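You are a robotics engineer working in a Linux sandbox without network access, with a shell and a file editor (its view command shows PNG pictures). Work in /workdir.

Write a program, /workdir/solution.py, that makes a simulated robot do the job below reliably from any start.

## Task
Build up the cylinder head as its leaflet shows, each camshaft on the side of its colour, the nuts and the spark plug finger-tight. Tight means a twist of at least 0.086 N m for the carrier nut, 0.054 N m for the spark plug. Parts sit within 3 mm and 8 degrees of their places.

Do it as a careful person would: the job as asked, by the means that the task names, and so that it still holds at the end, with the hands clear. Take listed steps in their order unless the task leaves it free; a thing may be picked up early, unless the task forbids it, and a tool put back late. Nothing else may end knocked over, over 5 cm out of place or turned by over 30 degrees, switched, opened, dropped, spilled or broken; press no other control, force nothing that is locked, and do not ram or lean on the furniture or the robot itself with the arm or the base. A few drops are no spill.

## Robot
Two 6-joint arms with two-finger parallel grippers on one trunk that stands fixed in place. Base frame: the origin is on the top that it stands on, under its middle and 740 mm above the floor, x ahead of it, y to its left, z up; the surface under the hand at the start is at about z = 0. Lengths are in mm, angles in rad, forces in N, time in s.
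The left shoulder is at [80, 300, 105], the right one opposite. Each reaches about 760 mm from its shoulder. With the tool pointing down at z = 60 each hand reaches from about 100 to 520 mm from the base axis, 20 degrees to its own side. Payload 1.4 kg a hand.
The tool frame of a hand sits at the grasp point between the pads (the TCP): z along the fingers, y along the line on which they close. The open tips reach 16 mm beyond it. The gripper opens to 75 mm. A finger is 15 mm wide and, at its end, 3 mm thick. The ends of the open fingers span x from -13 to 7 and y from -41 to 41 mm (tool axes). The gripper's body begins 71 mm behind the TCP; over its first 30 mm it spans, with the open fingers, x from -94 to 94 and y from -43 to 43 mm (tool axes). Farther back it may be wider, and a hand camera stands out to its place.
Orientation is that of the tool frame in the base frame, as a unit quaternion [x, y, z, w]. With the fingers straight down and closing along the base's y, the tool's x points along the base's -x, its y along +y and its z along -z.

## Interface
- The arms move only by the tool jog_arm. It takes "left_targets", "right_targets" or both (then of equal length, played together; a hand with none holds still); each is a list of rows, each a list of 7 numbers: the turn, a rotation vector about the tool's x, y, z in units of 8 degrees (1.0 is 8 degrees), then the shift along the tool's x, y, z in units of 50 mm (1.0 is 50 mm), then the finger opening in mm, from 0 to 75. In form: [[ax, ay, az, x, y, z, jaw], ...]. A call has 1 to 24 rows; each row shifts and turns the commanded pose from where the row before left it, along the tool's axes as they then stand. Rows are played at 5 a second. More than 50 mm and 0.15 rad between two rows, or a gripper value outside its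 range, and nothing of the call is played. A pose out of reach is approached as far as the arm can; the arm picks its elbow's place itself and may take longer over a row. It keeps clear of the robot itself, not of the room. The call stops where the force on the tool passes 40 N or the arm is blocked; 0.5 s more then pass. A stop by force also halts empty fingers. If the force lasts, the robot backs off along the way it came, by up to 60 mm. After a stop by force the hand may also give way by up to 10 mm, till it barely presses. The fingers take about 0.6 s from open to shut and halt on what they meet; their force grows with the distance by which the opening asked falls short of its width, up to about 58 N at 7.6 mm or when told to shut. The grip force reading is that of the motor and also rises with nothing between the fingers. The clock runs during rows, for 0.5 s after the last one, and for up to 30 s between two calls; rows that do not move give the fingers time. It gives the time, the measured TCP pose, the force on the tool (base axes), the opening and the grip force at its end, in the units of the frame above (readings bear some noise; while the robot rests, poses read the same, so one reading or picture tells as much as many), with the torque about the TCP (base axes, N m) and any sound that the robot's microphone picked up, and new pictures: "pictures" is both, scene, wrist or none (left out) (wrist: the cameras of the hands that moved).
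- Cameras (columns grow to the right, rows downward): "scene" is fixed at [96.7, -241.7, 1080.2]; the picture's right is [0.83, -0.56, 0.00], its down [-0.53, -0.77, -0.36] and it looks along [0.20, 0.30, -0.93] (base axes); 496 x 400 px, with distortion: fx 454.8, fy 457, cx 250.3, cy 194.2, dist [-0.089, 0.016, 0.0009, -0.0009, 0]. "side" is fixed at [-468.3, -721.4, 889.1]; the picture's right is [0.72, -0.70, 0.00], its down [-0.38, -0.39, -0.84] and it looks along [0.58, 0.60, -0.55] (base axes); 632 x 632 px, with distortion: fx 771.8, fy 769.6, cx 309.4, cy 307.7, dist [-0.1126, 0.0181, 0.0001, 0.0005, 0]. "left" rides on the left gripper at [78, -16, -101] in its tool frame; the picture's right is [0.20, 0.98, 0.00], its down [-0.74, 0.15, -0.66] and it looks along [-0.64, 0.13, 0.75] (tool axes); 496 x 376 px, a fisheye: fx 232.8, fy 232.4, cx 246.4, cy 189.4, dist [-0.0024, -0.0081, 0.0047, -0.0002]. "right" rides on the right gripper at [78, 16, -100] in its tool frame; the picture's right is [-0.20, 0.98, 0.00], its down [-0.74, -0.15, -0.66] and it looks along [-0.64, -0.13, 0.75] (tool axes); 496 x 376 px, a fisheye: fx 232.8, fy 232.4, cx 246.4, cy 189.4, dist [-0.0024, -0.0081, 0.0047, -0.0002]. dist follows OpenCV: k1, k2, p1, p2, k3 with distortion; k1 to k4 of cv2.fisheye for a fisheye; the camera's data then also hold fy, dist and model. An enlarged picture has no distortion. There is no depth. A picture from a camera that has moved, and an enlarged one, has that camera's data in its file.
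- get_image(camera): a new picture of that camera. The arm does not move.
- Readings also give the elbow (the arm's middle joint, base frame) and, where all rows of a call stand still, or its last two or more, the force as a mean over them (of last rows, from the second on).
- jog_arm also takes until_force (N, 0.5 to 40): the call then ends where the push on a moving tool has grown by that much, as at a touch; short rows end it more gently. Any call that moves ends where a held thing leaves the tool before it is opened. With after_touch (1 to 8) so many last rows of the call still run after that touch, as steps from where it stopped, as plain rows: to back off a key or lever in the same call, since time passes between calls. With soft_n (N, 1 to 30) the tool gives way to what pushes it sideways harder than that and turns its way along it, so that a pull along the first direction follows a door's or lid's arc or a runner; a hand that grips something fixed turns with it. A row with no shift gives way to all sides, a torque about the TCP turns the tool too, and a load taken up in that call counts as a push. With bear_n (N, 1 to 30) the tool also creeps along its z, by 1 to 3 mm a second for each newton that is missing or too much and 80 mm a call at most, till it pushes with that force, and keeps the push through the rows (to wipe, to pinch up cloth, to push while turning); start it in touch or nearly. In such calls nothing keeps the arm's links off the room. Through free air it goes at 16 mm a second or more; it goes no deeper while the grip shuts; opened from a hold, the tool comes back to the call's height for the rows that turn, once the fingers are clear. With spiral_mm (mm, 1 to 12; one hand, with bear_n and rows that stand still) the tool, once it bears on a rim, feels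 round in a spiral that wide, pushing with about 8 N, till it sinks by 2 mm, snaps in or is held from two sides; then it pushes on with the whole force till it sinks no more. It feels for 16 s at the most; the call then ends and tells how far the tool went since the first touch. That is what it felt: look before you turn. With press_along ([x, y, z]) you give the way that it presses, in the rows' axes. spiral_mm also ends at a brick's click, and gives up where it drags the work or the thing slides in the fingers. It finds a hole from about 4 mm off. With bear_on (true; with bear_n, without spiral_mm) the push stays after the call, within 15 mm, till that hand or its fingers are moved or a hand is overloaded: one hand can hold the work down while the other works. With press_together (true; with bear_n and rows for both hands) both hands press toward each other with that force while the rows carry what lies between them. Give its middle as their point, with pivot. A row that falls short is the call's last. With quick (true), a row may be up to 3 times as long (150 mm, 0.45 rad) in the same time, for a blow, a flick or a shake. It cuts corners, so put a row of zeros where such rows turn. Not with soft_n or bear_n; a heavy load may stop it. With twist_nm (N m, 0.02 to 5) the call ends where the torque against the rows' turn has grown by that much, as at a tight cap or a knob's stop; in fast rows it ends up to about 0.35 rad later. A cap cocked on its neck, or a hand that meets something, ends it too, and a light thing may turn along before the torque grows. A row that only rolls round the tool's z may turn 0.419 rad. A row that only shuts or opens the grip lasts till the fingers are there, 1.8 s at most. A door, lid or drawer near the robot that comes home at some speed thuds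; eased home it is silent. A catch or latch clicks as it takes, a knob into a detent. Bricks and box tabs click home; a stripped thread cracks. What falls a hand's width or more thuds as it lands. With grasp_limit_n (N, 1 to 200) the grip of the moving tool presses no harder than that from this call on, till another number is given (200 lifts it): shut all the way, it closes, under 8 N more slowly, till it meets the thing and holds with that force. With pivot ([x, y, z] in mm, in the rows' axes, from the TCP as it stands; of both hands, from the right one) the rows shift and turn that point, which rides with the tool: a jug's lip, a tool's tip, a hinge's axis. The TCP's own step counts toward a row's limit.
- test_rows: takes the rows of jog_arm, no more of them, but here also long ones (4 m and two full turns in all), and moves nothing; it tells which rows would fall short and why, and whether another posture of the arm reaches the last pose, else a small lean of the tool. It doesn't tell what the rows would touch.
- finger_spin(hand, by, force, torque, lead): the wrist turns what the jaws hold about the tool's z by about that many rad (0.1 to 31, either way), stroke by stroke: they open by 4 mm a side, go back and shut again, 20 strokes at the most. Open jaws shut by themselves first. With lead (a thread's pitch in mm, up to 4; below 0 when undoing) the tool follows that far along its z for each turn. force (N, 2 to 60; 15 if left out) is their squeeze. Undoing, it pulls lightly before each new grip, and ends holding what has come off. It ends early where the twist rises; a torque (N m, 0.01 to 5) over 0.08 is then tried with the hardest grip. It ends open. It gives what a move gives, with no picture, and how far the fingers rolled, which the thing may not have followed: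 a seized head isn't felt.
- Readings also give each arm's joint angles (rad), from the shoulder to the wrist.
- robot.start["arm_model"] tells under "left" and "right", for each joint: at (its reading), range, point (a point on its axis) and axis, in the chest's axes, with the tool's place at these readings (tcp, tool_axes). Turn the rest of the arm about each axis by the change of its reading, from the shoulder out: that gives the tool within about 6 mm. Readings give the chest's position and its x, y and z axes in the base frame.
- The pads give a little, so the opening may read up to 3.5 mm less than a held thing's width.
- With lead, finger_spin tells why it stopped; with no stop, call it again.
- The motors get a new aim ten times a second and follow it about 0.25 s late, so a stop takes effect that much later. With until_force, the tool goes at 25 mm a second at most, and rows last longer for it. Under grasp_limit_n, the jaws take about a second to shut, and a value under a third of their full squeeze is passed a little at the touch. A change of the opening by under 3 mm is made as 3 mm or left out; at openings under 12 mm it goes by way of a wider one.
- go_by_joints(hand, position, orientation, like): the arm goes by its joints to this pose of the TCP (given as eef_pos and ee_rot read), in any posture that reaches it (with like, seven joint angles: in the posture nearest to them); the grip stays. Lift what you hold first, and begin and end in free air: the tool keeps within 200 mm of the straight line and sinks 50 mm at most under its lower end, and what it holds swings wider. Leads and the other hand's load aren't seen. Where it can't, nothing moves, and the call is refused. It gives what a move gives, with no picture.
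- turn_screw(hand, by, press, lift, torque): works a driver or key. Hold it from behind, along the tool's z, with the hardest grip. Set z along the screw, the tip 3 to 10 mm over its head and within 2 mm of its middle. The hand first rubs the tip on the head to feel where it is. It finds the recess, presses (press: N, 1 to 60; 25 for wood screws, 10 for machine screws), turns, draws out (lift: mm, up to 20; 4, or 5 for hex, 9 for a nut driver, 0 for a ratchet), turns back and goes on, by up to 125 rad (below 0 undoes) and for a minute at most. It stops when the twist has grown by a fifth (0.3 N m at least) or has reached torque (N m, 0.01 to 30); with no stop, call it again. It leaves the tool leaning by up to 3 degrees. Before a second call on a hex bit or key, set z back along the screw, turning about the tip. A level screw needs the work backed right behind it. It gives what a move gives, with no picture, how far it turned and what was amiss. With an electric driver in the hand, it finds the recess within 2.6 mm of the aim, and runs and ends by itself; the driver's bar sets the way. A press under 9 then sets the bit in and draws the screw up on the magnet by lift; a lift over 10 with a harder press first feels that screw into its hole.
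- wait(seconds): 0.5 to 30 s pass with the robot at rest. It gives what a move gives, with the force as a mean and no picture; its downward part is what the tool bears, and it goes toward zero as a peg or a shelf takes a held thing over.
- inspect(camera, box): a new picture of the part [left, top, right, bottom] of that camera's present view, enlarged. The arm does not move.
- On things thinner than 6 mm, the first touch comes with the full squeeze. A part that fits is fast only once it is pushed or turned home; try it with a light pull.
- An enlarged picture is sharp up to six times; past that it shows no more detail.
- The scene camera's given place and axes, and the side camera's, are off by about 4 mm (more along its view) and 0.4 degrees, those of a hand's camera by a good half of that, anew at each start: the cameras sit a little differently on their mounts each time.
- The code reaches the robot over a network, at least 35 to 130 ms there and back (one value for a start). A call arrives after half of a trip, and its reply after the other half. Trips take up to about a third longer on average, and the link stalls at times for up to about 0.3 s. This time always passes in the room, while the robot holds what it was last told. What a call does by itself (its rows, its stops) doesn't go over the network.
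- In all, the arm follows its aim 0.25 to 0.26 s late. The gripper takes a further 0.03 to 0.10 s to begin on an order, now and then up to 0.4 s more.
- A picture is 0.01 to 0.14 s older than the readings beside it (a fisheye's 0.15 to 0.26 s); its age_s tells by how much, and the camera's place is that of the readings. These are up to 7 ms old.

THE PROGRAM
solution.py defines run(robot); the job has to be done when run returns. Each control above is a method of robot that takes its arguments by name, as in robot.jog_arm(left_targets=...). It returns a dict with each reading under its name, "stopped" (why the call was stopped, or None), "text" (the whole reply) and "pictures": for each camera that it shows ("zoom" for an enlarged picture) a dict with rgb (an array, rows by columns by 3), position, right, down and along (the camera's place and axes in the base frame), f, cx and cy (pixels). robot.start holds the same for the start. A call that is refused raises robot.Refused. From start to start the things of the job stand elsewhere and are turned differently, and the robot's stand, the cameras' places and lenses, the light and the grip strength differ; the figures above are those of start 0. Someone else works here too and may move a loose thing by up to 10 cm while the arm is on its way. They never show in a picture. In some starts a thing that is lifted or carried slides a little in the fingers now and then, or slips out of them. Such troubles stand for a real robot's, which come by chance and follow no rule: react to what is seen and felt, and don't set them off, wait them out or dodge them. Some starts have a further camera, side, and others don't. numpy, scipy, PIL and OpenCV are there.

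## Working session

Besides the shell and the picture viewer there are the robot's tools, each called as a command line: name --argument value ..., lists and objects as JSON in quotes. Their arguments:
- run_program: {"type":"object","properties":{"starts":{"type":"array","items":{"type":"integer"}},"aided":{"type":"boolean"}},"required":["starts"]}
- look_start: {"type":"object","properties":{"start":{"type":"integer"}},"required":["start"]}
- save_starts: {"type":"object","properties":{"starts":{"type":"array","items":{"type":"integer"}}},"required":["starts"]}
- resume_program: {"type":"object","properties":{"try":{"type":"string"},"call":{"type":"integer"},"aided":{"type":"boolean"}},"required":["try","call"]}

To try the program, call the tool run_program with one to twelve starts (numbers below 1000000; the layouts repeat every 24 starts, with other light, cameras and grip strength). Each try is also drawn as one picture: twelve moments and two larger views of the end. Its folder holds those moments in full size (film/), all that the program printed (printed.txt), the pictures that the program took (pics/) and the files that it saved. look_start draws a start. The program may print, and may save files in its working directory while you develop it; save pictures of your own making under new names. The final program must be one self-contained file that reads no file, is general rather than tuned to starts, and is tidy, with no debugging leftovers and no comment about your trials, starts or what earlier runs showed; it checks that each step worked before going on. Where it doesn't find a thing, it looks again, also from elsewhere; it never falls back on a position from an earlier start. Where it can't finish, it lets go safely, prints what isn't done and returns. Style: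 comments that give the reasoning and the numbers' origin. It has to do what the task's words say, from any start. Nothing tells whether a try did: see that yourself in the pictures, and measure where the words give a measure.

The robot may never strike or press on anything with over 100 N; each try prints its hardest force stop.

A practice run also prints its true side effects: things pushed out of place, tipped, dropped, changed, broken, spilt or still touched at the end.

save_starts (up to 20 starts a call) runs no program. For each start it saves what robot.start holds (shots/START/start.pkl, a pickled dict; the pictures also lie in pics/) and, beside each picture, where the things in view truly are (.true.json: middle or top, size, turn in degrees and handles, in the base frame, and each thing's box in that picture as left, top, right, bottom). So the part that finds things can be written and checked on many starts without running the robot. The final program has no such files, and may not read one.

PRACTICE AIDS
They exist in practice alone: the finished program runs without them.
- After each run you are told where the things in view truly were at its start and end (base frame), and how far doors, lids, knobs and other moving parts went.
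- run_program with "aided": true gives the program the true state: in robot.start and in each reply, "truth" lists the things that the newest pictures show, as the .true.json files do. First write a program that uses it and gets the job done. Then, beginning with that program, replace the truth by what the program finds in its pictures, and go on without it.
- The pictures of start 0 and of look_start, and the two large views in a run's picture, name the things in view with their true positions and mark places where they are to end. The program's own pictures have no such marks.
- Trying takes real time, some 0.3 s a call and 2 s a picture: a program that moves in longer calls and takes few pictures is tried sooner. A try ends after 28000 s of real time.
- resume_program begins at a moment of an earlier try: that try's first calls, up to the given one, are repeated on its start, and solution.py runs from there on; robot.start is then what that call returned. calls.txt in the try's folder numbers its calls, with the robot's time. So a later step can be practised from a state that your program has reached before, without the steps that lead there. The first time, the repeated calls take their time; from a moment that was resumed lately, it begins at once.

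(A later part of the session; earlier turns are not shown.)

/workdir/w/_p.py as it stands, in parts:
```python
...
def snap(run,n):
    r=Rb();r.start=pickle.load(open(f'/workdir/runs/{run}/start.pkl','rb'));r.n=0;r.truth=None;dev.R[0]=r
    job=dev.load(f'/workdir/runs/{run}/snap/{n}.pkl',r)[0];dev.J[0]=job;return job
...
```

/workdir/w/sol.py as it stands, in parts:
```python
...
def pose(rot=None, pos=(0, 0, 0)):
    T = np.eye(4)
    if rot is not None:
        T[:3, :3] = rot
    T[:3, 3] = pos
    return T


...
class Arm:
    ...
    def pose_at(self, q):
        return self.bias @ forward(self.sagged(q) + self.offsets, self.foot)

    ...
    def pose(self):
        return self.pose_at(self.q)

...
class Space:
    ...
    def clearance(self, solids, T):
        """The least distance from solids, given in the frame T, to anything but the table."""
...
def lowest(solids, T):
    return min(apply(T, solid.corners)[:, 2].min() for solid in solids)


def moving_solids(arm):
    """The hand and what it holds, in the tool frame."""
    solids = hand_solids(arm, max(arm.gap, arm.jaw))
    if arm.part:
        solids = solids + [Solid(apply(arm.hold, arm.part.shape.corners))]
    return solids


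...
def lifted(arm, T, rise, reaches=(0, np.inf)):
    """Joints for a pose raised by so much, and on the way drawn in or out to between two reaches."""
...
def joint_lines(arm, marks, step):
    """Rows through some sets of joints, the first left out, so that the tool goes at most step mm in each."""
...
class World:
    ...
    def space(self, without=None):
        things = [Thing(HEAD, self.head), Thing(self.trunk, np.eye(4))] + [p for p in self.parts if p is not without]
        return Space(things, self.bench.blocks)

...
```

```bash
cd /workdir; grep -v "faint\|spare" runs/048_start71/log.txt | sed -n '/INJECT/,$p' | cut -c1-200 | head -40; ls runs/048_start71/snap runs/048_start69/snap runs/048_start65/snap; grep -v "faint\|spare" runs/048_start69/log.txt | sed -n '/INJECT/,$p' | cut -c1-200 | head -80; cat w/P
```

```text
108 INJECT ('carrier', 9) [369.72 -101.89 39.2 ]
108 STOPPED the held thing left the tool (injected)
108 TEXT heard: thud
108 TROUBLE the left arm was stopped: the held thing left the tool (injected)
111     TRUEC [140.0, -29.0, 9.0] 112.00 0
111     TRUEC [350.0, -104.0, 9.0] -180.00 90
116  look left [360. -66. 11.] 40.32
116  found carrier  [347. -106. 11.] 0.77
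117    faces 0.81 0.47
117    faces 0.81 0.62
117    faces 0.81 0.47
117    part 0.81 [1.72 -0.18 -0.8 ] [0.54 0.24 -0.39] | T [-15. -184. 9.] off [-3. 2.4 -1.1] tilt 90/90
117  fetch carrier [348. -106. 9.] left grasp 65 2.34 17.52
120    faces 0.80 0.44
120    faces 0.80 0.64
120    faces 0.80 0.38
120    part 0.80 [-0.04 1.5 0.34] [-0.21 0.32 -0.69] | T [-15. -184. 9.] off [-2.9 0.9 -0.6] tilt 90/90
123    faces 0.81 0.44
123    faces 0.81 0.68
123    faces 0.81 0.40
123    part 0.81 [-1.46 0.01 1.05] [0.03 -0.11 0.55] | T [-15. -184. 9.] off [-1.5 0.9 -1.3] tilt 90/90
132     TRUEC [350.0, -103.0, 9.0] -87.00 91
132    grasp [0.36 -0.1 -0.67] gap 17.40 54.20
133    load [0. -1.75 -3.49 -4.78 0. 0. ]
134    loose 0.74 0.75 [0.47 0.25 0.1 -0.54 0.07 -0.23]
134    held 0.74 0.61 17.40 [0.51 0.3 0.03 0.71 -0.31 -0.37] | T [-16. -181. 26.] off [-1.7 0.7 -0.7] tilt 90/90
135  deliver [259. 296. 11.] 3.58 0.00 -0.00
135 TROUBLE the left arm has no clear way
136  deliver [259. 296. 11.] 5.07 0.00 -0.00
136 TROUBLE the left arm has no clear way
137  deliver [259. 296. 11.] 6.57 0.00 -0.00
137 TROUBLE the left arm has no clear way
138  deliver [259. 296. 11.] 8.07 0.00 -0.00
138 TROUBLE the left arm has no clear way
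139  deliver [259. 296. 11.] 9.57 0.00 -0.00
139 TROUBLE the left arm has no clear way
140  deliver [259. 296. 11.] 11.07 0.00 -0.00
140 TROUBLE the left arm has no clear way
141  deliver [259. 296. 11.] 12.57 0.00 -0.00
141 TROUBLE the left arm has no clear way
runs/048_start65/snap:
131.pkl
226.pkl
39.pkl
stuck72.pkl

runs/048_start69/snap:
240.pkl
315.pkl
60.pkl
stuck132.pkl
stuck133.pkl
stuck134.pkl
stuck170.pkl
stuck171.pkl
stuck172.pkl

runs/048_start71/snap:
96.pkl
stuck135.pkl
stuck136.pkl
stuck137.pkl
stuck138.pkl
stuck139.pkl
stuck140.pkl
stuck141.pkl
stuck142.pkl
stuck143.pkl
stuck144.pkl
stuck145.pkl
stuck146.pkl
stuck147.pkl
stuck148.pkl
stuck149.pkl
stuck150.pkl
stuck151.pkl
stuck152.pkl
stuck153.pkl
stuck154.pkl
stuck155.pkl
stuck156.pkl
stuck157.pkl
stuck158.pkl
stuck159.pkl
stuck160.pkl
stuck161.pkl
83 INJECT ('carrier', 9) [477.2 -15.98 32. ]
83 STOPPED the held thing left the tool (injected)
83 TROUBLE the right arm was stopped: the held thing left the tool (injected)
86     TRUEC [305.0, -46.0, 9.0] -90.00 180
86     TRUEC [338.0, -117.0, 9.0] 63.00 0
96  look left [373. 77. 136.] 35.11
100  look left [414. -54. 11.] 27.35
100  found carrier  [314. -50. 9.] 0.82
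101    faces 0.82 0.42
101    faces 0.82 0.70
101    faces 0.82 0.46
101    part 0.82 [-0.67 0.06 0.7 ] [-1.2 -0.07 0.14] | T [-60. -126. 9.] off [-0.8 1.4 -0.7] tilt 180/180
101  fetch carrier [313. -50. 9.] left grasp 110 1.81 16.37
104    faces 0.74 0.43
104    faces 0.74 0.70
104    faces 0.74 0.42
104    part 0.74 [-0.15 0.14 1.15] [0.14 0.13 -0.11] | T [-60. -126. 9.] off [-0.6 1.2 -1.1] tilt 180/180
108    faces 0.78 0.47
108    faces 0.78 0.73
108    faces 0.78 0.49
108    part 0.78 [-0. -0.04 0.12] [-0.03 -0.06 -0.07] | T [-60. -126. 9.] off [-0.6 1.2 -0.1] tilt 180/180
113    grasp [0.44 0.6 -0.22] gap 16.50 55.80
114    load [0. -3.08 -14.96 9.39 0. 0. ]
115    loose 0.73 0.77 [-0.04 -0.07 -0.08 -0.45 -0.04 0.22]
115    held 0.73 0.58 16.50 [0.64 -0.11 -0.07 -0.26 -0.12 -0.12] | T [-61. -125. 22.] off [-0.7 -0.1 0.7] tilt 179/179
116  deliver [291. 344. 24.] 2.22 0.00 -180.00
122    loose 0.81 0.81 [0.01 -0.01 0.02 -0.02 0.02 0. ]
122    held 0.81 0.80 16.50 [-0.02 0.28 0.07 0.87 -0.09 -0.02] | T [-77. 268. 43.] off [1.6 3.2 1.9] tilt 120/120
125     z 4.50 [-0.55 0.68 3.17] [0.2, -1.5, 0.1] | T [-79. 263. 24.] off [1.6 2.3 1.5] tilt 119/120
126     z 1.00 [-0.93 0.34 -0.14] [0.7, -1.4, 0.3] | T [-79. 263. 21.] off [2. 2.7 1.8] tilt 119/120
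127     z -2.50 [-0.24 0.96 -3.54] [-0.4, 0.1, 0.9] | T [-78. 263. 18.] off [2.3 2.1 2.2] tilt 119/120
128     z -6.00 [-0.34 0.53 -6.72] [-1.1, -0.6, 0.4] | T [-79. 263. 14.] off [1.4 2.5 1.4] tilt 120/120
129     z -9.50 [-0.6 0.41 -8.54] [0.4, -1.8, 0.8] | T [-79. 263. 12.] off [1.6 2.6 1.2] tilt 119/120
130     z -13.00 [0.33 -0.78 -8.84] [-0.3, -1.6, 2.0] | T [-78. 262. 12.] off [1.7 2.8 1.4] tilt 119/119
130    unload [-3.6 -5.83 -7.36 6.92 7.25 -4.62] [1.71 -1.47 5.22 1.9 -0.1 2.77]
131     TRUEC [287.0, 343.0, 12.0] -59.00 112
132     TRUEC [284.0, 349.0, 9.0] 28.00 90
132    risen [-6.92 15.27 9.52]
132  fetch carrier [342. -116. 9.] left grasp 2 2.22 6.74
132 TROUBLE the left arm has no clear way
133  fetch carrier [342. -116. 9.] left grasp 2 3.72 8.24
133 TROUBLE the left arm has no clear way
134  fetch carrier [342. -116. 9.] left grasp 1 5.13 9.65
134 TROUBLE the left arm has no clear way
136  fetch carrier [295. 338. 9.] left grasp 165 0.71 15.22
139    faces 0.68 0.46
139    faces 0.68 0.57
139    faces 0.68 0.43
139    part 0.68 [-2.02 8.33 -1.96] [-0.07 -1.31 0.49] | T [-81. 269. 9.] off [1.1 0.7 1.6] tilt 90/90
140  fetch carrier [293. 346. 9.] left grasp 165 0.57 14.94
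143    faces 0.80 0.55
143    faces 0.80 0.69
143    faces 0.80 0.57
143    part 0.80 [1.4 2.44 -6.34] [0.44 0.17 3.13] | T [-81. 269. 9.] off [-0.3 -1.8 6. ] tilt 90/90
147    faces 0.67 0.47
147    faces 0.67 0.63
147    faces 0.67 0.52
147    part 0.67 [0.23 -0.45 1.21] [-0.32 0.06 -1.07] | T [-81. 269. 9.] off [-0.5 -1.3 4.8] tilt 90/90
154     TRUEC [283.0, 350.0, 9.0] -116.00 90
154    grasp [0.1 -0.71 0.43] gap 17.70 56.30
155    load [0. -1.83 -3.15 2.26 0. 0. ]
156    loose 0.71 0.78 [-1.31 0.93 -0.51 3.47 -0.01 0.63]
156    held 0.71 0.42 17.70 [0.16 0.48 -0.41 0.19 0.2 0.19] | T [-82. 270. 28.] off [-0.1 -1. 4.7] tilt 90/90
157  deliver [293. 341. 11.] 2.18 0.00 -0.00
161    loose 0.78 0.79 [-0.32 0.37 0.04 0.09 0.04 -0.32]
161    held 0.78 0.66 17.70 [0.52 -0.11 -1.35 0.52 0.94 -0.02] | T [-82. 265. 41.] off [-0.6 4.7 2.3] tilt 31/31
163     z 4.50 [-0.21 0.66 4.7 ] [0.4, 2.0, 0.6] | T [-80. 264. 27.] off [0.2 3.4 3. ] tilt 31/30
164     z 1.00 [-0.08 0.56 1.62] [0.8, 1.6, 0.1] | T [-80. 264. 24.] off [0.1 3.5 3. ] tilt 31/30
165     z -2.50 [-2.5 -2.43 -2.11] [-0.7, -2.1, 0.2] | T [-82. 261. 20.] off [0.4 3.4 2.7] tilt 31/30
166     z -6.00 [1.33 2.5 -3.67] [-0.6, -2.2, 1.1] | T [-78. 265. 18.] off [0.7 2.5 2.3] tilt 31/30
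167     z -9.50 [-0.06 -0.97 -8.35] [-0.1, -1.0, 1.2] | T [-80. 262. 14.] off [0.1 3. 3. ] tilt 31/30
168     z -13.00 [0.29 -2.15 -9.27] [-2.3, -0.6, 1.2] | T [-79. 262. 13.] off [0.7 4. 2.8] tilt 30/29
168    unload [4.8 -2.84 -1.68 6.69 9.36 -1.52] [2.88 -0.53 1.02 -2.44 5.62 2.57]
169     TRUEC [285.0, 342.0, 12.0] 120.00 26
170     TRUEC [283.0, 349.0, 9.0] 120.00 0
170    risen [-5.57 13.46 10. ]
170  fetch carrier [342. -116. 9.] left grasp 4 4.83 10.35
170 TROUBLE the left arm has no clear way
171  fetch carrier [342. -116. 9.] left grasp 1 7.10 11.62
171 TROUBLE the left arm has no clear way
#!/bin/bash
# run a python snippet from stdin with sol's names, and snap(run,n) to load a job offline
cd /workdir/w; { cat <<'X'
import dev,sys,pickle,os,time,glob,sol
from sol import *
class Rb:
    class Refused(Exception): pass
    def test_rows(s,**k): return {'text':'every row'}
def snap(run,n):
    r=Rb();r.start=pickle.load(open(f'/workdir/runs/{run}/start.pkl','rb'));r.n=0;r.truth=None;dev.R[0]=r
    job=dev.load(f'/workdir/runs/{run}/snap/{n}.pkl',r)[0];dev.J[0]=job;return job
sol.stuck=lambda *a:None
sol.log=lambda *a:None
sol.show=lambda *a:None
X
cat; } > /workdir/w/_p.py; python _p.py "$@"
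```

```bash
cd /workdir; cat src/40_arm.py
```

```text
# ---------------------------------------------------------------------------
# The arms. Joints, in this order: base, shoulder, elbow, wrist pitch, wrist
# side, roll. Link lengths and ranges are those of robot.start["arm_model"].
# ---------------------------------------------------------------------------
JOINT_LOW = np.array([-2.58, -1.535, 0.40, -1.535, -1.535, -2.059])
JOINT_HIGH = np.array([2.58, 2.059, 3.054, 1.535, 1.535, 2.059])
SHOULDER_OUT, UPPER_ARM, WRIST_LINK = 20.0, 264.0, 74.0
FOREARM, FOREARM_BEND = math.hypot(60, 245), math.atan2(60, 245)
TCP_FROM_WRIST = np.array([44.0, 0.0, 166.3])
# A joint rests short of its command by its friction: half widths of that dead band (rad).
DEAD_BAND = np.array([12, 24, 21, 22, 22, 16]) * 1e-3
HOLD = 0.5                                        # share of it kept at rest, to keep the gears in mesh
JOINT_MARGIN = 0.05                               # leaves room for the command to lead the joint
STEP_NOISE = 2.0e-3                               # how exactly a joint can be stepped (rad)
# A link trails its motor by this share of the motor's lag, the base by its gears' play at most.
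GIVE = np.array([0.7, 0.04, 0.04, 0.04, 0.15, 0.12])
MOST_GIVE = np.array([4, 10, 10, 10, 20, 20]) * 1e-3
SHOULDER_FLEX = 7.5e-3                            # further sag with the upper arm level (rad)


class Trouble(Exception):
    """A step did not work as planned."""


class Impasse(Exception):
    """The job cannot go on."""


def link_frames(q, base):
    """The frame after each joint, and last the tool's."""
    frames = [shift(*base) @ rot_z(q[0])]
    for step in (shift(SHOULDER_OUT) @ rot_y(q[1]), shift(z=UPPER_ARM) @ rot_y(q[2]),
                 shift(-60, 0, 245) @ rot_y(q[3]), shift(z=WRIST_LINK) @ rot_x(q[4]), rot_z(q[5]),
                 shift(*TCP_FROM_WRIST)):
        frames.append(frames[-1] @ step)
    return frames


def forward(q, base):
    return link_frames(q, base)[-1]


def inverse(T, base):
    """The joints for a tool pose, elbow up, or None where the arm is too short."""
    x, y, z = T[:3, 3] - T[:3, :3] @ TCP_FROM_WRIST - base
    turn = math.atan2(y, x)
    local = rot_z(-turn)[:3, :3] @ T[:3, :3]
    pitch = math.atan2(local[0, 2], local[2, 2]) % (2 * math.pi)
    out = math.hypot(x, y) - SHOULDER_OUT - WRIST_LINK * math.sin(pitch)
    up = z - WRIST_LINK * math.cos(pitch)
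    c = (out * out + up * up - UPPER_ARM ** 2 - FOREARM ** 2) / (2 * UPPER_ARM * FOREARM)
    if abs(c) > 1:
        return None
    bend = math.acos(c)
    shoulder = math.atan2(out, up) - math.atan2(FOREARM * math.sin(bend), UPPER_ARM + FOREARM * c)
    elbow = bend + FOREARM_BEND
    return np.array([turn, shoulder, elbow, pitch - shoulder - elbow,
                     -math.asin(np.clip(local[1, 2], -1, 1)), math.atan2(local[1, 0], local[1, 1])])


def jacobian(q, base, point):
    """Shift of a point of the tool, and the tool's turn, for each joint (base axes)."""
    frames = link_frames(q, base)
    axes = [F[:3, k] for F, k in zip(frames, (2, 1, 1, 1, 0, 2))]
    return np.array([np.r_[np.cross(a, point - F[:3, 3]), a] for F, a in zip(frames, axes)]).T


def as_row(step, jaw):
    return [*(step[3:] / (8 * DEG)).tolist(), *(step[:3] / 50).tolist(), float(jaw)]


def tool_down(point, yaw=0.0, lean=0.0):
    """A tool pose: the fingers point down and lean toward the direction yaw, away from the camera."""
    return shift(*point) @ rot_z(yaw) @ rot_y(np.pi - lean)


class Arm:
    """One arm: what it was told, what it reads, and where its hand truly is."""

    def __init__(self, robot, name):
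        self.robot, self.name = robot, name
        start = robot.start
        self.base = np.r_[start["arm_model"][name]["point"][0][:2], start["chest position"][2]].round()
        self.offsets = np.zeros(6)                # true joint angles less the read ones
        self.foot = self.base                     # where the arm truly stands
        self.bias = np.eye(4)                     # what a picture says is left over, here and now
        self.calibrated = False
        self.centre, self.width = np.zeros(6), DEAD_BAND.copy()     # command less reading, at rest
        self.way = np.zeros(6)                    # the way each joint was last driven
        self.command = None                       # as joints; aim is the same as a pose
        self.read(start)
        self.command, self.aim, self.sure = self.q, forward(self.q, self.base), False
        self.jaw = min(self.gap, 75.0)
        self.mount = inv(forward(self.q, self.base)) @ camera_pose(start["pictures"][name])
        self.part, self.hold = None, None         # what it holds, and that part's pose in the tool frame
        self.unloaded = None                      # the dead bands as they were before it took that up

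    def read(self, reply):
        angles = reply[self.name + "_joint angles"]
        side = -1 if self.name == "left" else 1
        q = np.array([side * angles[0], angles[1], angles[3], angles[4],
                      side * (angles[5] - np.pi / 2), side * angles[6]])
        # The angles are good to 0.6 mrad and the tool's place to 0.2 mm; both are made use of.
        T = forward(q, self.base)
        slopes = jacobian(q, self.base, T[:3, 3])[:3] * 0.6e-3
        q += 0.6e-3 * slopes.T @ np.linalg.solve(slopes @ slopes.T + 0.2 ** 2 * np.eye(3),
                                                 reply[self.name + "_eef_pos"] - T[:3, 3])
        if self.command is not None:
            q -= np.clip(GIVE * (self.command - q), -MOST_GIVE, MOST_GIVE)
        self.q, self.gap, self.reply = q, reply[self.name + "_finger_gap"], reply

    # -- where the hand truly is -------------------------------------------------------------
    @staticmethod
    def sagged(q):
        return q + np.array([0, SHOULDER_FLEX * math.sin(q[1]), 0, 0, 0, 0])

    def pose_at(self, q):
        return self.bias @ forward(self.sagged(q) + self.offsets, self.foot)

    @property
    def pose(self):
        return self.pose_at(self.q)

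    def joints_for(self, T, margin=JOINT_MARGIN):
        """The readings at which the tool truly has this pose, or None if it is out of reach."""
        q = inverse(inv(self.bias) @ T, self.foot)
        if q is None:
            return None
        q = 2 * q - self.sagged(q) - self.offsets
        return q if (q > JOINT_LOW + margin).all() and (q < JOINT_HIGH - margin).all() else None

    def reach(self, point):
        return math.hypot(point[0] - self.base[0], point[1] - self.base[1])

    def around(self, azimuth, reach, z):
        return np.array([self.base[0] + reach * math.cos(azimuth), self.base[1] + reach * math.sin(azimuth), z])

    def azimuth(self, point):
        return math.atan2(point[1] - self.base[1], point[0] - self.base[0])

    # -- commands ----------------------------------------------------------------------------
    def anchor(self):
        """Make the command exactly known again. The hand must be in free air."""
        q = np.clip(self.q + self.centre, JOINT_LOW + 0.02, JOINT_HIGH - 0.02)
        T = forward(q, self.base)
        try:
            reply = self.robot.go_by_joints(hand=self.name, position=T[:3, 3].round(1).tolist(),
                                            orientation=Rotation.from_matrix(T[:3, :3]).as_quat().tolist(),
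                                            like=list(self.reply[self.name + "_joint angles"]))
        except self.robot.Refused:
            return
        self.command, self.aim, self.sure = q, T, not reply["stopped"]
        self.read(reply)

    def rows(self, commands, jaws):
        """The rows for some joint commands, a long one split, and the commanded pose they end at."""
        rows, here, before = [], self.aim, self.command
        for q, jaw in zip(commands, jaws):
            whole = to_step(inv(here) @ forward(q, self.base))
            n = int(max(norm(whole[:3]) / 45, norm(whole[3:]) / 0.14)) + 1
            for k in range(1, n + 1):
                step = to_step(inv(here) @ forward(before + (q - before) * k / n, self.base))
                # The robot rounds each row to 0.1 mm; so must this account, or it would drift.
                step = np.r_[step[:3].round(1), step[3:].round(4)]
                rows.append(as_row(step, jaw))
                here = here @ from_step(step)
            before = q
        return rows, here

    def allowed(self, path):
        """Whether the robot, which keeps clear of itself, would let the arm pass through these joints."""
        marks = path[::-(len(path) // 24 + 1)][::-1]
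        poses = [self.aim] + [forward(q + self.centre, self.base) for q in marks]
        rows = [as_row(to_step(inv(A) @ B), self.jaw) for A, B in zip(poses, poses[1:])]
        return "every row" in self.robot.test_rows(**{self.name + "_targets": rows})["text"]

    def play(self, commands, jaws=None):
        """Play joint commands, a row each."""
        commands = [np.clip(q, JOINT_LOW + 0.004, JOINT_HIGH - 0.004) for q in commands]
        jaws = jaws or [self.jaw] * len(commands)
        rows, self.aim = self.rows(commands, jaws)
        self.command, self.jaw = commands[-1], jaws[-1]
        for k in range(0, len(rows), 24):
            try:
                reply = self.robot.jog_arm(**{self.name + "_targets": rows[k:k + 24]})
            except self.robot.Refused as refusal:
                reply = {**self.reply, "stopped": str(refusal)}
            self.read(reply)
            if reply["stopped"] or "out of reach" in reply["text"]:
                self.lose_count(reply)
                if reply["stopped"] or k + 24 < len(rows):
                    raise Trouble(f"the {self.name} arm was stopped: {reply['stopped'] or 'out of reach'}")

    def lose_count(self, reply):
        """After a stop or a row that fell short, the command is only known to be near the reading."""
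        self.command, self.sure = None, False
        self.read(reply)
        self.command = self.q + (0 if reply["stopped"] else self.centre + HOLD * self.way * self.width)
        self.aim = forward(self.command, self.base)

    def leading(self, path):
        """Commands that lead each joint along a path by its dead band, and the last ways driven."""
        commands, driven, before = [], np.zeros(6), self.q
        for q in path:
            moves = np.abs(q - before) > 7e-4
            driven = np.where(moves, np.sign(q - before), driven)
            before = np.where(moves, q, before)
            commands.append(q + self.centre + np.where(driven, driven, HOLD * self.way) * self.width)
        return commands, driven

    def follow(self, path, learn=0.4, jaw=None):
        """Move through joint angles, a row each, the jaws first.

        In free air the share learn of what each joint falls short by is put down to its dead band.
        """
        before, waiting = self.q, []
        if jaw is not None:
            self.jaw, waiting = jaw, [self.command] * 2
        commands, driven = self.leading(path)
        self.way = np.where(driven, driven, self.way)
        # Three more rows let the arm arrive; then the lead is eased, or the joints would creep on.
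        self.play(waiting + commands + commands[-1:] * 2 + [path[-1] + self.centre + HOLD * self.way * self.width])
        if learn and self.sure:
            moved = np.abs(self.q - before) > 1.5e-3
            # A joint that stuck needs a little more than it was given.
            short = np.where(moved, np.clip(path[-1] - self.q, -0.03, 0.03),
                             driven * np.clip(0.5 * np.abs(path[-1] - self.q), 2.5e-3, 7e-3)) * (driven != 0)
            self.centre += np.where(moved, learn, 0.7) * short
            self.width = np.clip(self.width + 0.4 * (1 - learn) * driven * short, 0.6 * DEAD_BAND, 1.6 * DEAD_BAND)

    def line(self, goal, step=12.0):
        """Joint readings along a straight line to a true pose, easing out; None if out of reach."""
        start = self.pose
        whole = to_step(inv(start) @ goal)
        n = int(max(norm(whole[:3]) / step, norm(whole[3:]) / (step / 150))) + 1
        shares = [k / n for k in range(1, n)] + ([1 - 0.3 / n] if n > 1 else []) + [1]
        path = [self.joints_for(start @ from_step(whole * share), 0.02) for share in shares]
        return None if any(q is None for q in path) else path

    def move(self, goal, step=12.0, learn=0.4):
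        path = self.line(goal, step)
        if path is None:
            raise Trouble(f"the {self.name} arm cannot reach along a line")
        self.follow(path, learn)

    def heave(self, by):
        """Raise or lower the hand by the shoulder alone.

        The top of the head is level with the shoulder, so there this goes straight up and down,
        however far the joint is off; a move of all joints strays by 2 mm or so.
        """
        angle = by / (self.reach(self.pose[:3, 3]) - SHOULDER_OUT)
        self.follow([self.q - (0, a, 0, 0, 0, 0) for a in np.linspace(0, angle, int(abs(by) / 5) + 2)[1:]], 0)

    def error(self, goal, point):
        """What a point of the tool (tool frame) and the tool's turn lack of a pose, in base axes."""
        now = self.pose
        return np.r_[apply(goal, point) - apply(now, point), to_step(goal @ inv(now))[3:]]

    def correction(self, goal, point, limits):
        """The joint step that best makes up an error.

        Each joint that is moved lands a little off, so only those are moved that are worth it:
        in the end just the wrist, whose levers are short.
        """
        lack = self.error(goal, point) / limits
        slopes = jacobian(self.q + self.offsets, self.foot, apply(inv(self.bias) @ self.pose, point)) / limits[:, None]
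        best = np.inf, None
        for count in range(1, 7):
            for joints in map(list, itertools.combinations(range(6), count)):
                step = np.zeros(6)
                step[joints] = np.linalg.lstsq(slopes[:, joints], lack, rcond=None)[0]
                cost = norm(lack - slopes @ step) ** 2 + ((STEP_NOISE * slopes[:, joints]) ** 2).sum()
                if cost < best[0] and (np.abs(self.q + step - (JOINT_LOW + JOINT_HIGH) / 2)
                                       < (JOINT_HIGH - JOINT_LOW) / 2 - 0.02).all():
                    best = cost, step
        if best[1] is None:
            raise Trouble(f"the {self.name} arm is at a joint's limit")
        return best[1]

    def settle(self, goal, point, sideways, height, tilt=1.0 * DEG, turn=1.5 * DEG, tries=8, clear=False):
        """Bring a point of the tool to where a pose has it. Tells whether that came within the limits."""
        limits = np.array([sideways, sideways, height, tilt, tilt, turn])
        learnt = self.centre.copy(), self.width.copy()
        for _ in range(tries):
            lack = self.error(goal, point) / limits
            if max(norm(lack[:2]), abs(lack[2]), norm(lack[3:5]), abs(lack[5])) <= 1:
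                return True
            self.follow([self.q + self.correction(goal, point, limits)])
        if not clear:         # something may be in the way, and its push is not to be taken for friction
            self.centre, self.width = learnt
        return False

    def grip(self, opening):
        self.play([self.command] * 2, [opening] * 2)

    def load(self, part, hold):
        self.part, self.hold, self.unloaded = part, hold, (self.centre.copy(), self.width.copy())

    def unload(self):
        """The arm no longer bears the part, whose weight it had learnt to make up for."""
        self.part, (self.centre, self.width) = None, self.unloaded

    def release(self, opening):
        """Open the jaws, but first command the middle of every dead band, so that the arm does not spring."""
        self.play([self.q + self.centre] * 4, [self.jaw] * 2 + [opening] * 2)

    # -- the camera --------------------------------------------------------------------------
    @property
    def camera(self):
        return self.pose @ self.mount

    def look(self, point, radius):
        """An enlarged view of a ball round a point."""
        picture = enlarge(self.robot, self.name, self.camera, point, radius)
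        if picture is None:
            raise Trouble(f"the {self.name} hand's camera does not face what it is to look at")
        return View(picture, self.camera, self.screens())

    def limbs(self):
        """The whole arm, as it stands in a fixed camera's way."""
        s = Shape(10.0)
        joints = [F[:3, 3] for F in link_frames(self.q, self.base)]
        for a, b in zip(joints[1:], joints[2:]):
            if norm(b - a) > 1:
                s.prism(shift(*a) @ turn_onto(EZ, unit(b - a)), 42, -30, norm(b - a) + 30)
        return s, np.eye(4)

    def screens(self):
        """The hand, and what it holds."""
        held = [(self.part.shape, self.pose @ self.hold)] if self.part else []
        return [(hand_shape(round(self.gap)), self.pose)] + held
```

```bash
cd /workdir/w; ./P <<'EOF'
for run,n in (('048_start71','stuck135'),('048_start69','stuck132'),('048_start69','stuck170'),('048_start65','stuck72')):
    job=snap(run,n);arm,goal,space=job.stuck
    print(run,n,'q',arm.q.round(2).tolist(),'goal',goal.round(2).tolist(),arm.pose[:3,3],arm.pose_at(goal)[:3,3], 'z',arm.pose[:3,2].round(2).tolist(),arm.pose_at(goal)[:3,2].round(2).tolist())
    solids=moving_solids(arm)
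    def room(q):
        T=arm.pose_at(q);return min(space.clearance(solids,T),lowest(solids,T))
    def climb(q,height,reaches):
        T=arm.pose_at(q);rise=max(height-lowest(solids,T),0)
        return [q]+[lifted(arm,T,z,reaches) for z in np.linspace(0,rise,math.ceil(rise/45)+1)[1:]]
    print('first,last',room(arm.q),room(goal))
    for reaches in ((230,np.inf),(0,np.inf),(230,380)):
      for height in (0,45,75,110,145,170,200,230):
        up,down=climb(arm.q,height,reaches),climb(goal,height,reaches)[::-1]
        if any(q is None for q in up+down): print(reaches,height,'none',[q is None for q in up],[q is None for q in down]);continue
        print(reaches,height,[round(min([room(q) for q in joint_lines(arm,m,8)]+[99]),1) for m in (up,[up[-1],down[0]],down)])
EOF
```

```text
048_start71 stuck135 q [-0.99, 0.79, 1.01, 1.09, -0.31, -0.91] goal [-0.76, 0.25, 2.26, 1.16, -0.98, -0.8] [ 340.  -101.5   48.1] [253.4 282.6  50.7] z [0.39, 0.0, -0.92] [0.39, 0.8, -0.45]
first,last 18.041715318625073 5.567232508491884
(230, inf) 0 [99, np.float64(-23.8), 99]
(230, inf) 45 [np.float64(18.9), np.float64(-22.6), np.float64(-2.0)]
(230, inf) 75 [np.float64(18.8), np.float64(-20.3), np.float64(-13.1)]
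(230, inf) 110 [np.float64(18.8), np.float64(-7.0), np.float64(-6.6)]
(230, inf) 145 none [False, False, False, False] [True, False, False, False]
(230, inf) 170 none [False, False, False, False, False] [True, True, False, False, False]
(230, inf) 200 none [False, False, False, False, False, False] [True, True, False, False, False]
(230, inf) 230 none [False, False, False, False, False, False] [True, True, True, False, False, False]
(0, inf) 0 [99, np.float64(-23.8), 99]
(0, inf) 45 [np.float64(18.9), np.float64(-20.5), np.float64(5.6)]
(0, inf) 75 [np.float64(18.8), np.float64(-18.2), np.float64(4.5)]
(0, inf) 110 [np.float64(18.8), np.float64(-7.8), np.float64(4.6)]
(0, inf) 145 none [False, False, False, False] [True, False, False, False]
(0, inf) 170 none [False, False, False, False, False] [True, True, False, False, False]
(0, inf) 200 none [False, False, False, False, False, False] [True, True, False, False, False]
(0, inf) 230 none [False, False, False, False, False, False] [True, True, True, False, False, False]
(230, 380) 0 [99, np.float64(-23.8), 99]
(230, 380) 45 [20.0, np.float64(-21.9), np.float64(-2.0)]
(230, 380) 75 [20.0, np.float64(-20.4), np.float64(-13.1)]
(230, 380) 110 [20.0, np.float64(-7.9), np.float64(-6.6)]
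(230, 380) 145 none [False, False, False, False] [True, False, False, False]
(230, 380) 170 none [False, False, False, False, False] [True, True, False, False, False]
(230, 380) 200 none [False, False, False, False, False, False] [True, True, False, False, False]
(230, 380) 230 none [False, False, False, False, False, False] [True, True, True, False, False, False]
048_start69 stuck132 q [0.92, 0.38, 2.19, 1.06, 1.05, 0.56] goal [-1.0, 0.68, 1.17, 0.97, -0.15, -0.44] [279.4 365.1  30.3] [ 328.4 -107.6   62.3] z [0.53, -0.7, -0.47] [0.33, -0.2, -0.92]
first,last 7.409242031622714 20.0
(230, inf) 0 [99, np.float64(-20.5), 99]
(230, inf) 45 [np.float64(13.9), np.float64(-20.5), 99]
(230, inf) 75 [np.float64(13.5), np.float64(-7.8), 20.0]
(230, inf) 110 [np.float64(13.6), np.float64(-6.0), 20.0]
(230, inf) 145 none [False, False, False, False, True] [False, False, False, False]
(230, inf) 170 none [False, False, False, True, True] [False, False, False, False]
(230, inf) 200 none [False, False, False, True, True, True] [False, False, False, False, False]
(230, inf) 230 none [False, False, False, True, True, True] [False, False, False, False, False, False]
(0, inf) 0 [99, np.float64(-20.5), 99]
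(0, inf) 45 [np.float64(14.0), np.float64(-20.5), 99]
(0, inf) 75 [np.float64(13.6), np.float64(-7.7), 20.0]
(0, inf) 110 [np.float64(13.6), np.float64(-6.0), 20.0]
(0, inf) 145 none [False, False, False, False, True] [False, False, False, False]
(0, inf) 170 none [False, False, False, True, True] [False, False, False, False]
(0, inf) 200 none [False, False, False, True, True, True] [False, False, False, False, False]
(0, inf) 230 none [False, False, False, True, True, True] [False, False, False, False, False, False]
(230, 380) 0 [99, np.float64(-20.5), 99]
(230, 380) 45 [np.float64(13.9), np.float64(-20.5), 99]
(230, 380) 75 [np.float64(13.5), np.float64(-7.8), 20.0]
(230, 380) 110 [np.float64(13.6), np.float64(-4.0), 20.0]
(230, 380) 145 none [False, False, False, False, True] [False, False, False, False]
(230, 380) 170 none [False, False, False, True, True] [False, False, False, False]
(230, 380) 200 none [False, False, False, True, True, True] [False, False, False, False, False]
(230, 380) 230 none [False, False, False, True, True, True] [False, False, False, False, False, False]
048_start69 stuck170 q [0.9, 0.35, 2.22, 1.0, 1.06, 0.51] goal [-1.06, 0.42, 1.7, 0.43, -0.3, -0.42] [283.2 360.1  31.1] [ 319.5 -102.3   55.9] z [0.54, -0.69, -0.47] [0.55, -0.33, -0.76]
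first,last 7.796974584983857 20.0
(230, inf) 0 [99, np.float64(-33.2), 99]
(230, inf) 45 [np.float64(8.4), np.float64(-20.5), 20.0]
(230, inf) 75 [np.float64(8.1), np.float64(-14.5), 20.0]
(230, inf) 110 [np.float64(8.2), np.float64(-7.4), 20.0]
(230, inf) 145 none [False, False, False, False, True] [False, False, False, False]
(230, inf) 170 none [False, False, False, False, True] [False, False, False, False]
(230, inf) 200 none [False, False, False, False, True, True] [False, False, False, False, False]
(230, inf) 230 none [False, False, False, True, True, True] [False, False, False, False, False, False]
(0, inf) 0 [99, np.float64(-33.2), 99]
(0, inf) 45 [np.float64(8.4), np.float64(-20.5), 20.0]
(0, inf) 75 [np.float64(8.1), np.float64(-14.5), 20.0]
(0, inf) 110 [np.float64(8.2), np.float64(-7.4), 20.0]
(0, inf) 145 none [False, False, False, False, True] [False, False, False, False]
(0, inf) 170 none [False, False, False, False, True] [False, False, False, False]
(0, inf) 200 none [False, False, False, False, True, True] [False, False, False, False, False]
(0, inf) 230 none [False, False, False, True, True, True] [False, False, False, False, False, False]
(230, 380) 0 [99, np.float64(-33.2), 99]
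(230, 380) 45 [np.float64(8.4), np.float64(-20.5), 20.0]
(230, 380) 75 [np.float64(8.1), np.float64(-10.4), 20.0]
(230, 380) 110 [np.float64(8.2), np.float64(-7.4), 20.0]
(230, 380) 145 none [False, False, False, False, True] [False, False, False, False]
(230, 380) 170 none [False, False, False, False, True] [False, False, False, False]
(230, 380) 200 none [False, False, False, False, True, True] [False, False, False, False, False]
(230, 380) 230 none [False, False, False, True, True, True] [False, False, False, False, False, False]
048_start65 stuck72 q [-0.27, 0.29, 1.79, 0.86, -0.19, -0.69] goal [2.1, 0.52, 1.81, 1.17, 0.98, 0.67] [398.3 211.1  43.3] [ 43.2 590.7  51.1] z [0.19, 0.12, -0.97] [0.83, 0.25, -0.49]
first,last 7.437136935560701 20.0
(230, inf) 0 [99, np.float64(-25.2), 99]
(230, inf) 45 [np.float64(10.9), np.float64(-13.8), 20.0]
(230, inf) 75 [np.float64(10.9), np.float64(-7.9), 20.0]
(230, inf) 110 [np.float64(10.9), np.float64(-7.8), 20.0]
(230, inf) 145 [np.float64(10.7), np.float64(-2.2), 20.0]
(230, inf) 170 none [False, False, False, False, False] [True, False, False, False, False]
(230, inf) 200 none [False, False, False, False, False, False] [True, False, False, False, False]
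(230, inf) 230 none [False, False, False, False, False, False] [True, True, False, False, False, False]
(0, inf) 0 [99, np.float64(-25.2), 99]
(0, inf) 45 [np.float64(10.9), np.float64(-13.8), 20.0]
(0, inf) 75 [np.float64(10.9), np.float64(-7.9), 20.0]
(0, inf) 110 [np.float64(10.9), np.float64(-7.8), 20.0]
(0, inf) 145 [np.float64(10.7), np.float64(-2.2), 20.0]
(0, inf) 170 none [False, False, False, False, False] [True, False, False, False, False]
(0, inf) 200 none [False, False, False, False, False, False] [True, False, False, False, False]
(0, inf) 230 none [False, False, False, False, False, False] [True, True, False, False, False, False]
(230, 380) 0 [99, np.float64(-25.2), 99]
(230, 380) 45 [np.float64(10.9), np.float64(-13.8), 20.0]
(230, 380) 75 [np.float64(10.9), np.float64(-7.9), 20.0]
(230, 380) 110 [np.float64(10.9), np.float64(-7.8), 20.0]
(230, 380) 145 [np.float64(10.7), np.float64(-2.2), 20.0]
(230, 380) 170 none [False, False, False, False, False] [True, False, False, False, False]
(230, 380) 200 none [False, False, False, False, False, False] [True, False, False, False, False]
(230, 380) 230 none [False, False, False, False, False, False] [True, True, False, False, False, False]
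```

```bash
cd /workdir; grep -v "faint\|spare" runs/048_start66/log.txt | sed -n '/^120 INJECT/,$p' | cut -c1-200 | (head -50; echo ...; tail -40); grep -v "faint\|spare" runs/048_start73/log.txt | sed -n '/^80 INJECT/,$p' | cut -c1-200 | head -30
```

```text
120 INJECT ('carrier', 10) [146.25 294.82 48.72]
120 STOPPED the held thing left the tool (injected)
120 TROUBLE the left arm was stopped: the held thing left the tool (injected)
123     TRUEC [204.0, 273.0, 9.0] -59.00 90
127  look left [242. 263. 11.] 50.70
127  found carrier  [201. 280. 6.] 0.81
128    faces 0.77 0.45
128    faces 0.77 0.55
128    faces 0.77 0.45
128    part 0.77 [-1.19 1.07 -1.11] [1.23 0.35 -0.62] | T [-161. -107. 9.] off [2.2 -3.6 4.5] tilt 90/90
128  fetch carrier [200. 281. 9.] right grasp 74 10.13 35.93
137  cal right True 0.44 [10.33 -19.55 -23.43 -2.99 1.56 0.69]
140  cal right True 0.37 [9.56 31.4 -11.11 -0.12 1.87 0.17]
143  cal right True 0.37 [9.65 -17.82 -27.02 -3.15 1.19 2.2 ]
146  cal right True 0.39 [14.22 -11.48 -28.93 -2.27 1.07 0.56]
149  cal right True 0.35 [10.35 -20.86 -26.24 -2.66 1.55 0.52]
152  cal right True 0.41 [23.64 17.95 21.41 1.45 1.88 -9.87]
155  cal right True 0.49 [13.84 -14.27 -30.39 -2.47 2.17 2.29]
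155 TROUBLE the right hand's camera does not make out the head
156  fetch carrier [200. 281. 9.] right grasp 74 10.12 35.93
160  cal right True 0.43 [10.39 -19.37 -23.96 -3. 1.71 0.61]
163  cal right True 0.37 [8.78 28.98 -9.07 0.1 2.1 0.43]
166  cal right True 0.55 [6.98 -21.06 -25.93 -3.33 3.28 1.98]
169  cal right True 0.38 [14.81 -12.19 -29.31 -2.24 1.1 0.42]
172  cal right True 0.39 [9.94 -20.58 -25.79 -2.95 1.61 0.56]
175  cal right True 0.43 [33.31 24.93 -8.37 0.05 1.22 -0.57]
178  cal right True 0.50 [6.57 -35.33 -17.7 -3.57 1.06 2.22]
178 TROUBLE the right hand's camera does not make out the head
179  fetch carrier [200. 281. 9.] right grasp 74 10.12 35.93
183  cal right True 0.44 [10.24 -20.05 -24.29 -3.15 1.85 0.55]
186  cal right True 0.37 [9.27 29.57 -9.55 -0.03 2.21 0.46]
189  cal right True 0.56 [6.74 -20.94 -25.26 -3.06 3.07 2.06]
192  cal right True 0.40 [14.55 -11.57 -29.01 -2.19 1.05 0.52]
195  cal right True 0.36 [10.7 -21.37 -26.55 -2.85 1.53 0.49]
198  cal right True 0.41 [36.77 28.55 17.4 0.55 0.68 -3.17]
201  cal right True 0.44 [6.97 -30.11 -19.95 -2.09 1.01 3.17]
201 TROUBLE the right hand's camera does not make out the head
202  fetch carrier [200. 281. 9.] right grasp 74 10.12 35.93
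206  cal right True 0.38 [10.82 -17.78 -25.17 -2.37 1.47 0.63]
209  cal right True 0.40 [8.43 30.02 -9.03 0.31 2.57 1.23]
212  cal right True 0.55 [6.63 -20.97 -26.38 -3.32 3.44 2.01]
215  cal right True 0.37 [14.77 -4.58 -31.89 -1.21 1.28 0.79]
218  cal right True 0.35 [9.35 -19.8 -24.49 -2.63 1.5 0.68]
221  cal right True 0.43 [29.43 18.03 20.44 -1.66 0.85 -3.08]
224  cal right True 0.53 [12.32 -17.76 -27.48 -2.26 1.99 2.81]
224 TROUBLE the right hand's camera does not make out the head
225  fetch carrier [200. 281. 9.] right grasp 74 10.12 35.93
229  cal right True 0.39 [10.3 -18.07 -24.77 -2.44 1.47 0.66]
232  cal right True 0.37 [10.38 29.37 -8.74 0.33 2.04 0.34]
235  cal right True 0.57 [6.22 -21.05 -26.54 -3.4 3.34 2.06]
...
528  cal right True 0.38 [10.63 -17.86 -25.08 -2.35 1.59 0.61]
531  cal right True 0.35 [25.31 17.71 -5.72 -0.85 1.7 -2.49]
534  cal right True 0.55 [6.5 -21.16 -25.88 -3.27 3.37 2.08]
537  cal right True 0.37 [14.91 -7.7 -33.31 -1.62 1.23 0.75]
540  cal right True 0.34 [11.26 -20.53 -26.06 -2.64 1.42 0.54]
543  cal right True 0.40 [26.95 19.7 20.48 -1.57 1.1 -3.36]
546  cal right True 0.76 [8.79 -22.26 -27.08 -3.6 3.1 2.14]
546   resid [0.04 0.06 0.02 0. 0.2 0. ]
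546 TROUBLE the right hand's camera does not make out the head
547  fetch carrier [200. 281. 9.] right grasp 74 10.14 35.93
551  cal right True 0.82 [36.93 -1.14 2.81 -0.14 0.18 -0. ]
551   resid [0.01 0.07 0.04 0.1 0.17 0. ]
554  cal right True 0.74 [-0.15 0.91 -1.72 -0.09 -0.03 -0.13]
554   resid [1.56 1.79 2.24 0.47 0.56 0.65]
557  cal right True 0.86 [0.16 -1.01 -0.38 0.04 0. -0.05]
557   resid [2.1 1.36 2.46 0.56 0.86 0.55]
560  cal right True 0.76 [0.17 1.47 2.13 0.35 0.12 -0.01]
560   resid [2.29 1.59 2.1 0.83 1.84 0.82]
563  cal right True 0.85 [0.49 -0.88 0.19 -0.07 -0.13 0.01]
563   resid [2.56 1.09 2.49 1.18 1.84 0.99]
563  offsets [8.52 -6.64 4.5 -73.96 40.83 33.93] foot [-22.67 7.91 -1.66]
563  fetch carrier [200. 281. 9.] right grasp 74 10.14 34.43
566    faces 0.77 0.36
566    faces 0.77 0.59
566    faces 0.77 0.36
566    part 0.77 [1.9 1.09 1.89] [-0.17 0.84 0.94] | T [-161. -107. 9.] off [0.3 -4.7 -1.9] tilt 90/90
570    faces 0.78 0.34
570    faces 0.78 0.58
570    faces 0.78 0.32
570    part 0.78 [-1.9 0.15 0.48] [-0.04 -0.15 -0. ] | T [-161. -107. 9.] off [2.2 -4.8 -0.5] tilt 90/90
576     TRUEC [207.0, 281.0, 14.0] -125.00 33
576    grasp [-3.62 -8.63 -12.95] gap 1.40 58.10
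577     TRUEC [210.0, 285.0, 9.0] -126.00 0
577 TROUBLE the fingers did not close on the carrier as planned
578  fetch carrier [200. 283. 9.] right grasp 74 12.05 36.34
578 IMPASSE limit
582 SNAP clock 1839 real 2159 cpu 1183
582 LEAVE True
582 FINAL {}
582 END ok
80 INJECT ('carrier', 9) [349.09 -60.85 38.29]
80 STOPPED the held thing left the tool (injected)
80 TEXT heard: thud
80 TROUBLE the left arm was stopped: the held thing left the tool (injected)
83     TRUEC [386.0, -60.0, 9.0] 123.00 180
83     TRUEC [578.0, -214.0, 9.0] -100.00 0
88  look left [366. 79. 136.] 35.00
92  look left [366. -67. 11.] 31.82
92  found carrier  [388. -63. 11.] 0.82
93    faces 0.81 0.41
93    faces 0.81 0.68
93    faces 0.81 0.38
93    part 0.81 [-0.27 0.75 -0.07] [0.36 -0.08 0.02] | T [21. -140. 9.] off [-0.9 1.5 -1.3] tilt 180/180
93  fetch carrier [388. -62. 9.] right grasp 120 1.33 18.12
101    faces 0.81 0.62
101    faces 0.81 0.77
101    faces 0.81 0.59
101    part 0.81 [-1.87 1.02 -1.44] [-0.05 0.13 0.29] | T [21. -140. 9.] off [1. 0.5 1.7] tilt 180/180
108    faces 0.81 0.43
108    faces 0.81 0.74
108    faces 0.81 0.39
108    part 0.81 [-0.59 0.27 0.22] [0.07 -0.05 -0.23] | T [21. -140. 9.] off [1.6 0.2 0. ] tilt 180/180
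114    grasp [-0.05 -0.91 -0.5 ] gap 16.60 57.20
115    load [0. -3.29 -10.32 0.1 0. 0. ]
116    loose 0.78 0.78 [0.01 0. 0. 0. 0. 0. ]
116    held 0.78 0.75 16.60 [-0.03 0.1 0.18 0.25 -0. 0.21] | T [18. -143. 24.] off [1.7 -0.5 0.2] tilt 179/179
117  deliver [193. -85. 24.] 2.47 0.00 -180.00
121    loose 0.79 0.79 [0.01 0.01 0.01 0.02 0.01 -0. ]
121    held 0.79 0.79 16.60 [-0. -0.13 0.1 -0.24 -0.03 0.11] | T [-170. -162. 38.] off [5.3 -0.8 1.4] tilt 122/122
125     z 4.50 [-0.15 -0.67 4.25] [-1.5, -1.0, 0.2] | T [-174. -162. 24.] off [6.1 -1.3 1.1] tilt 121/120
```

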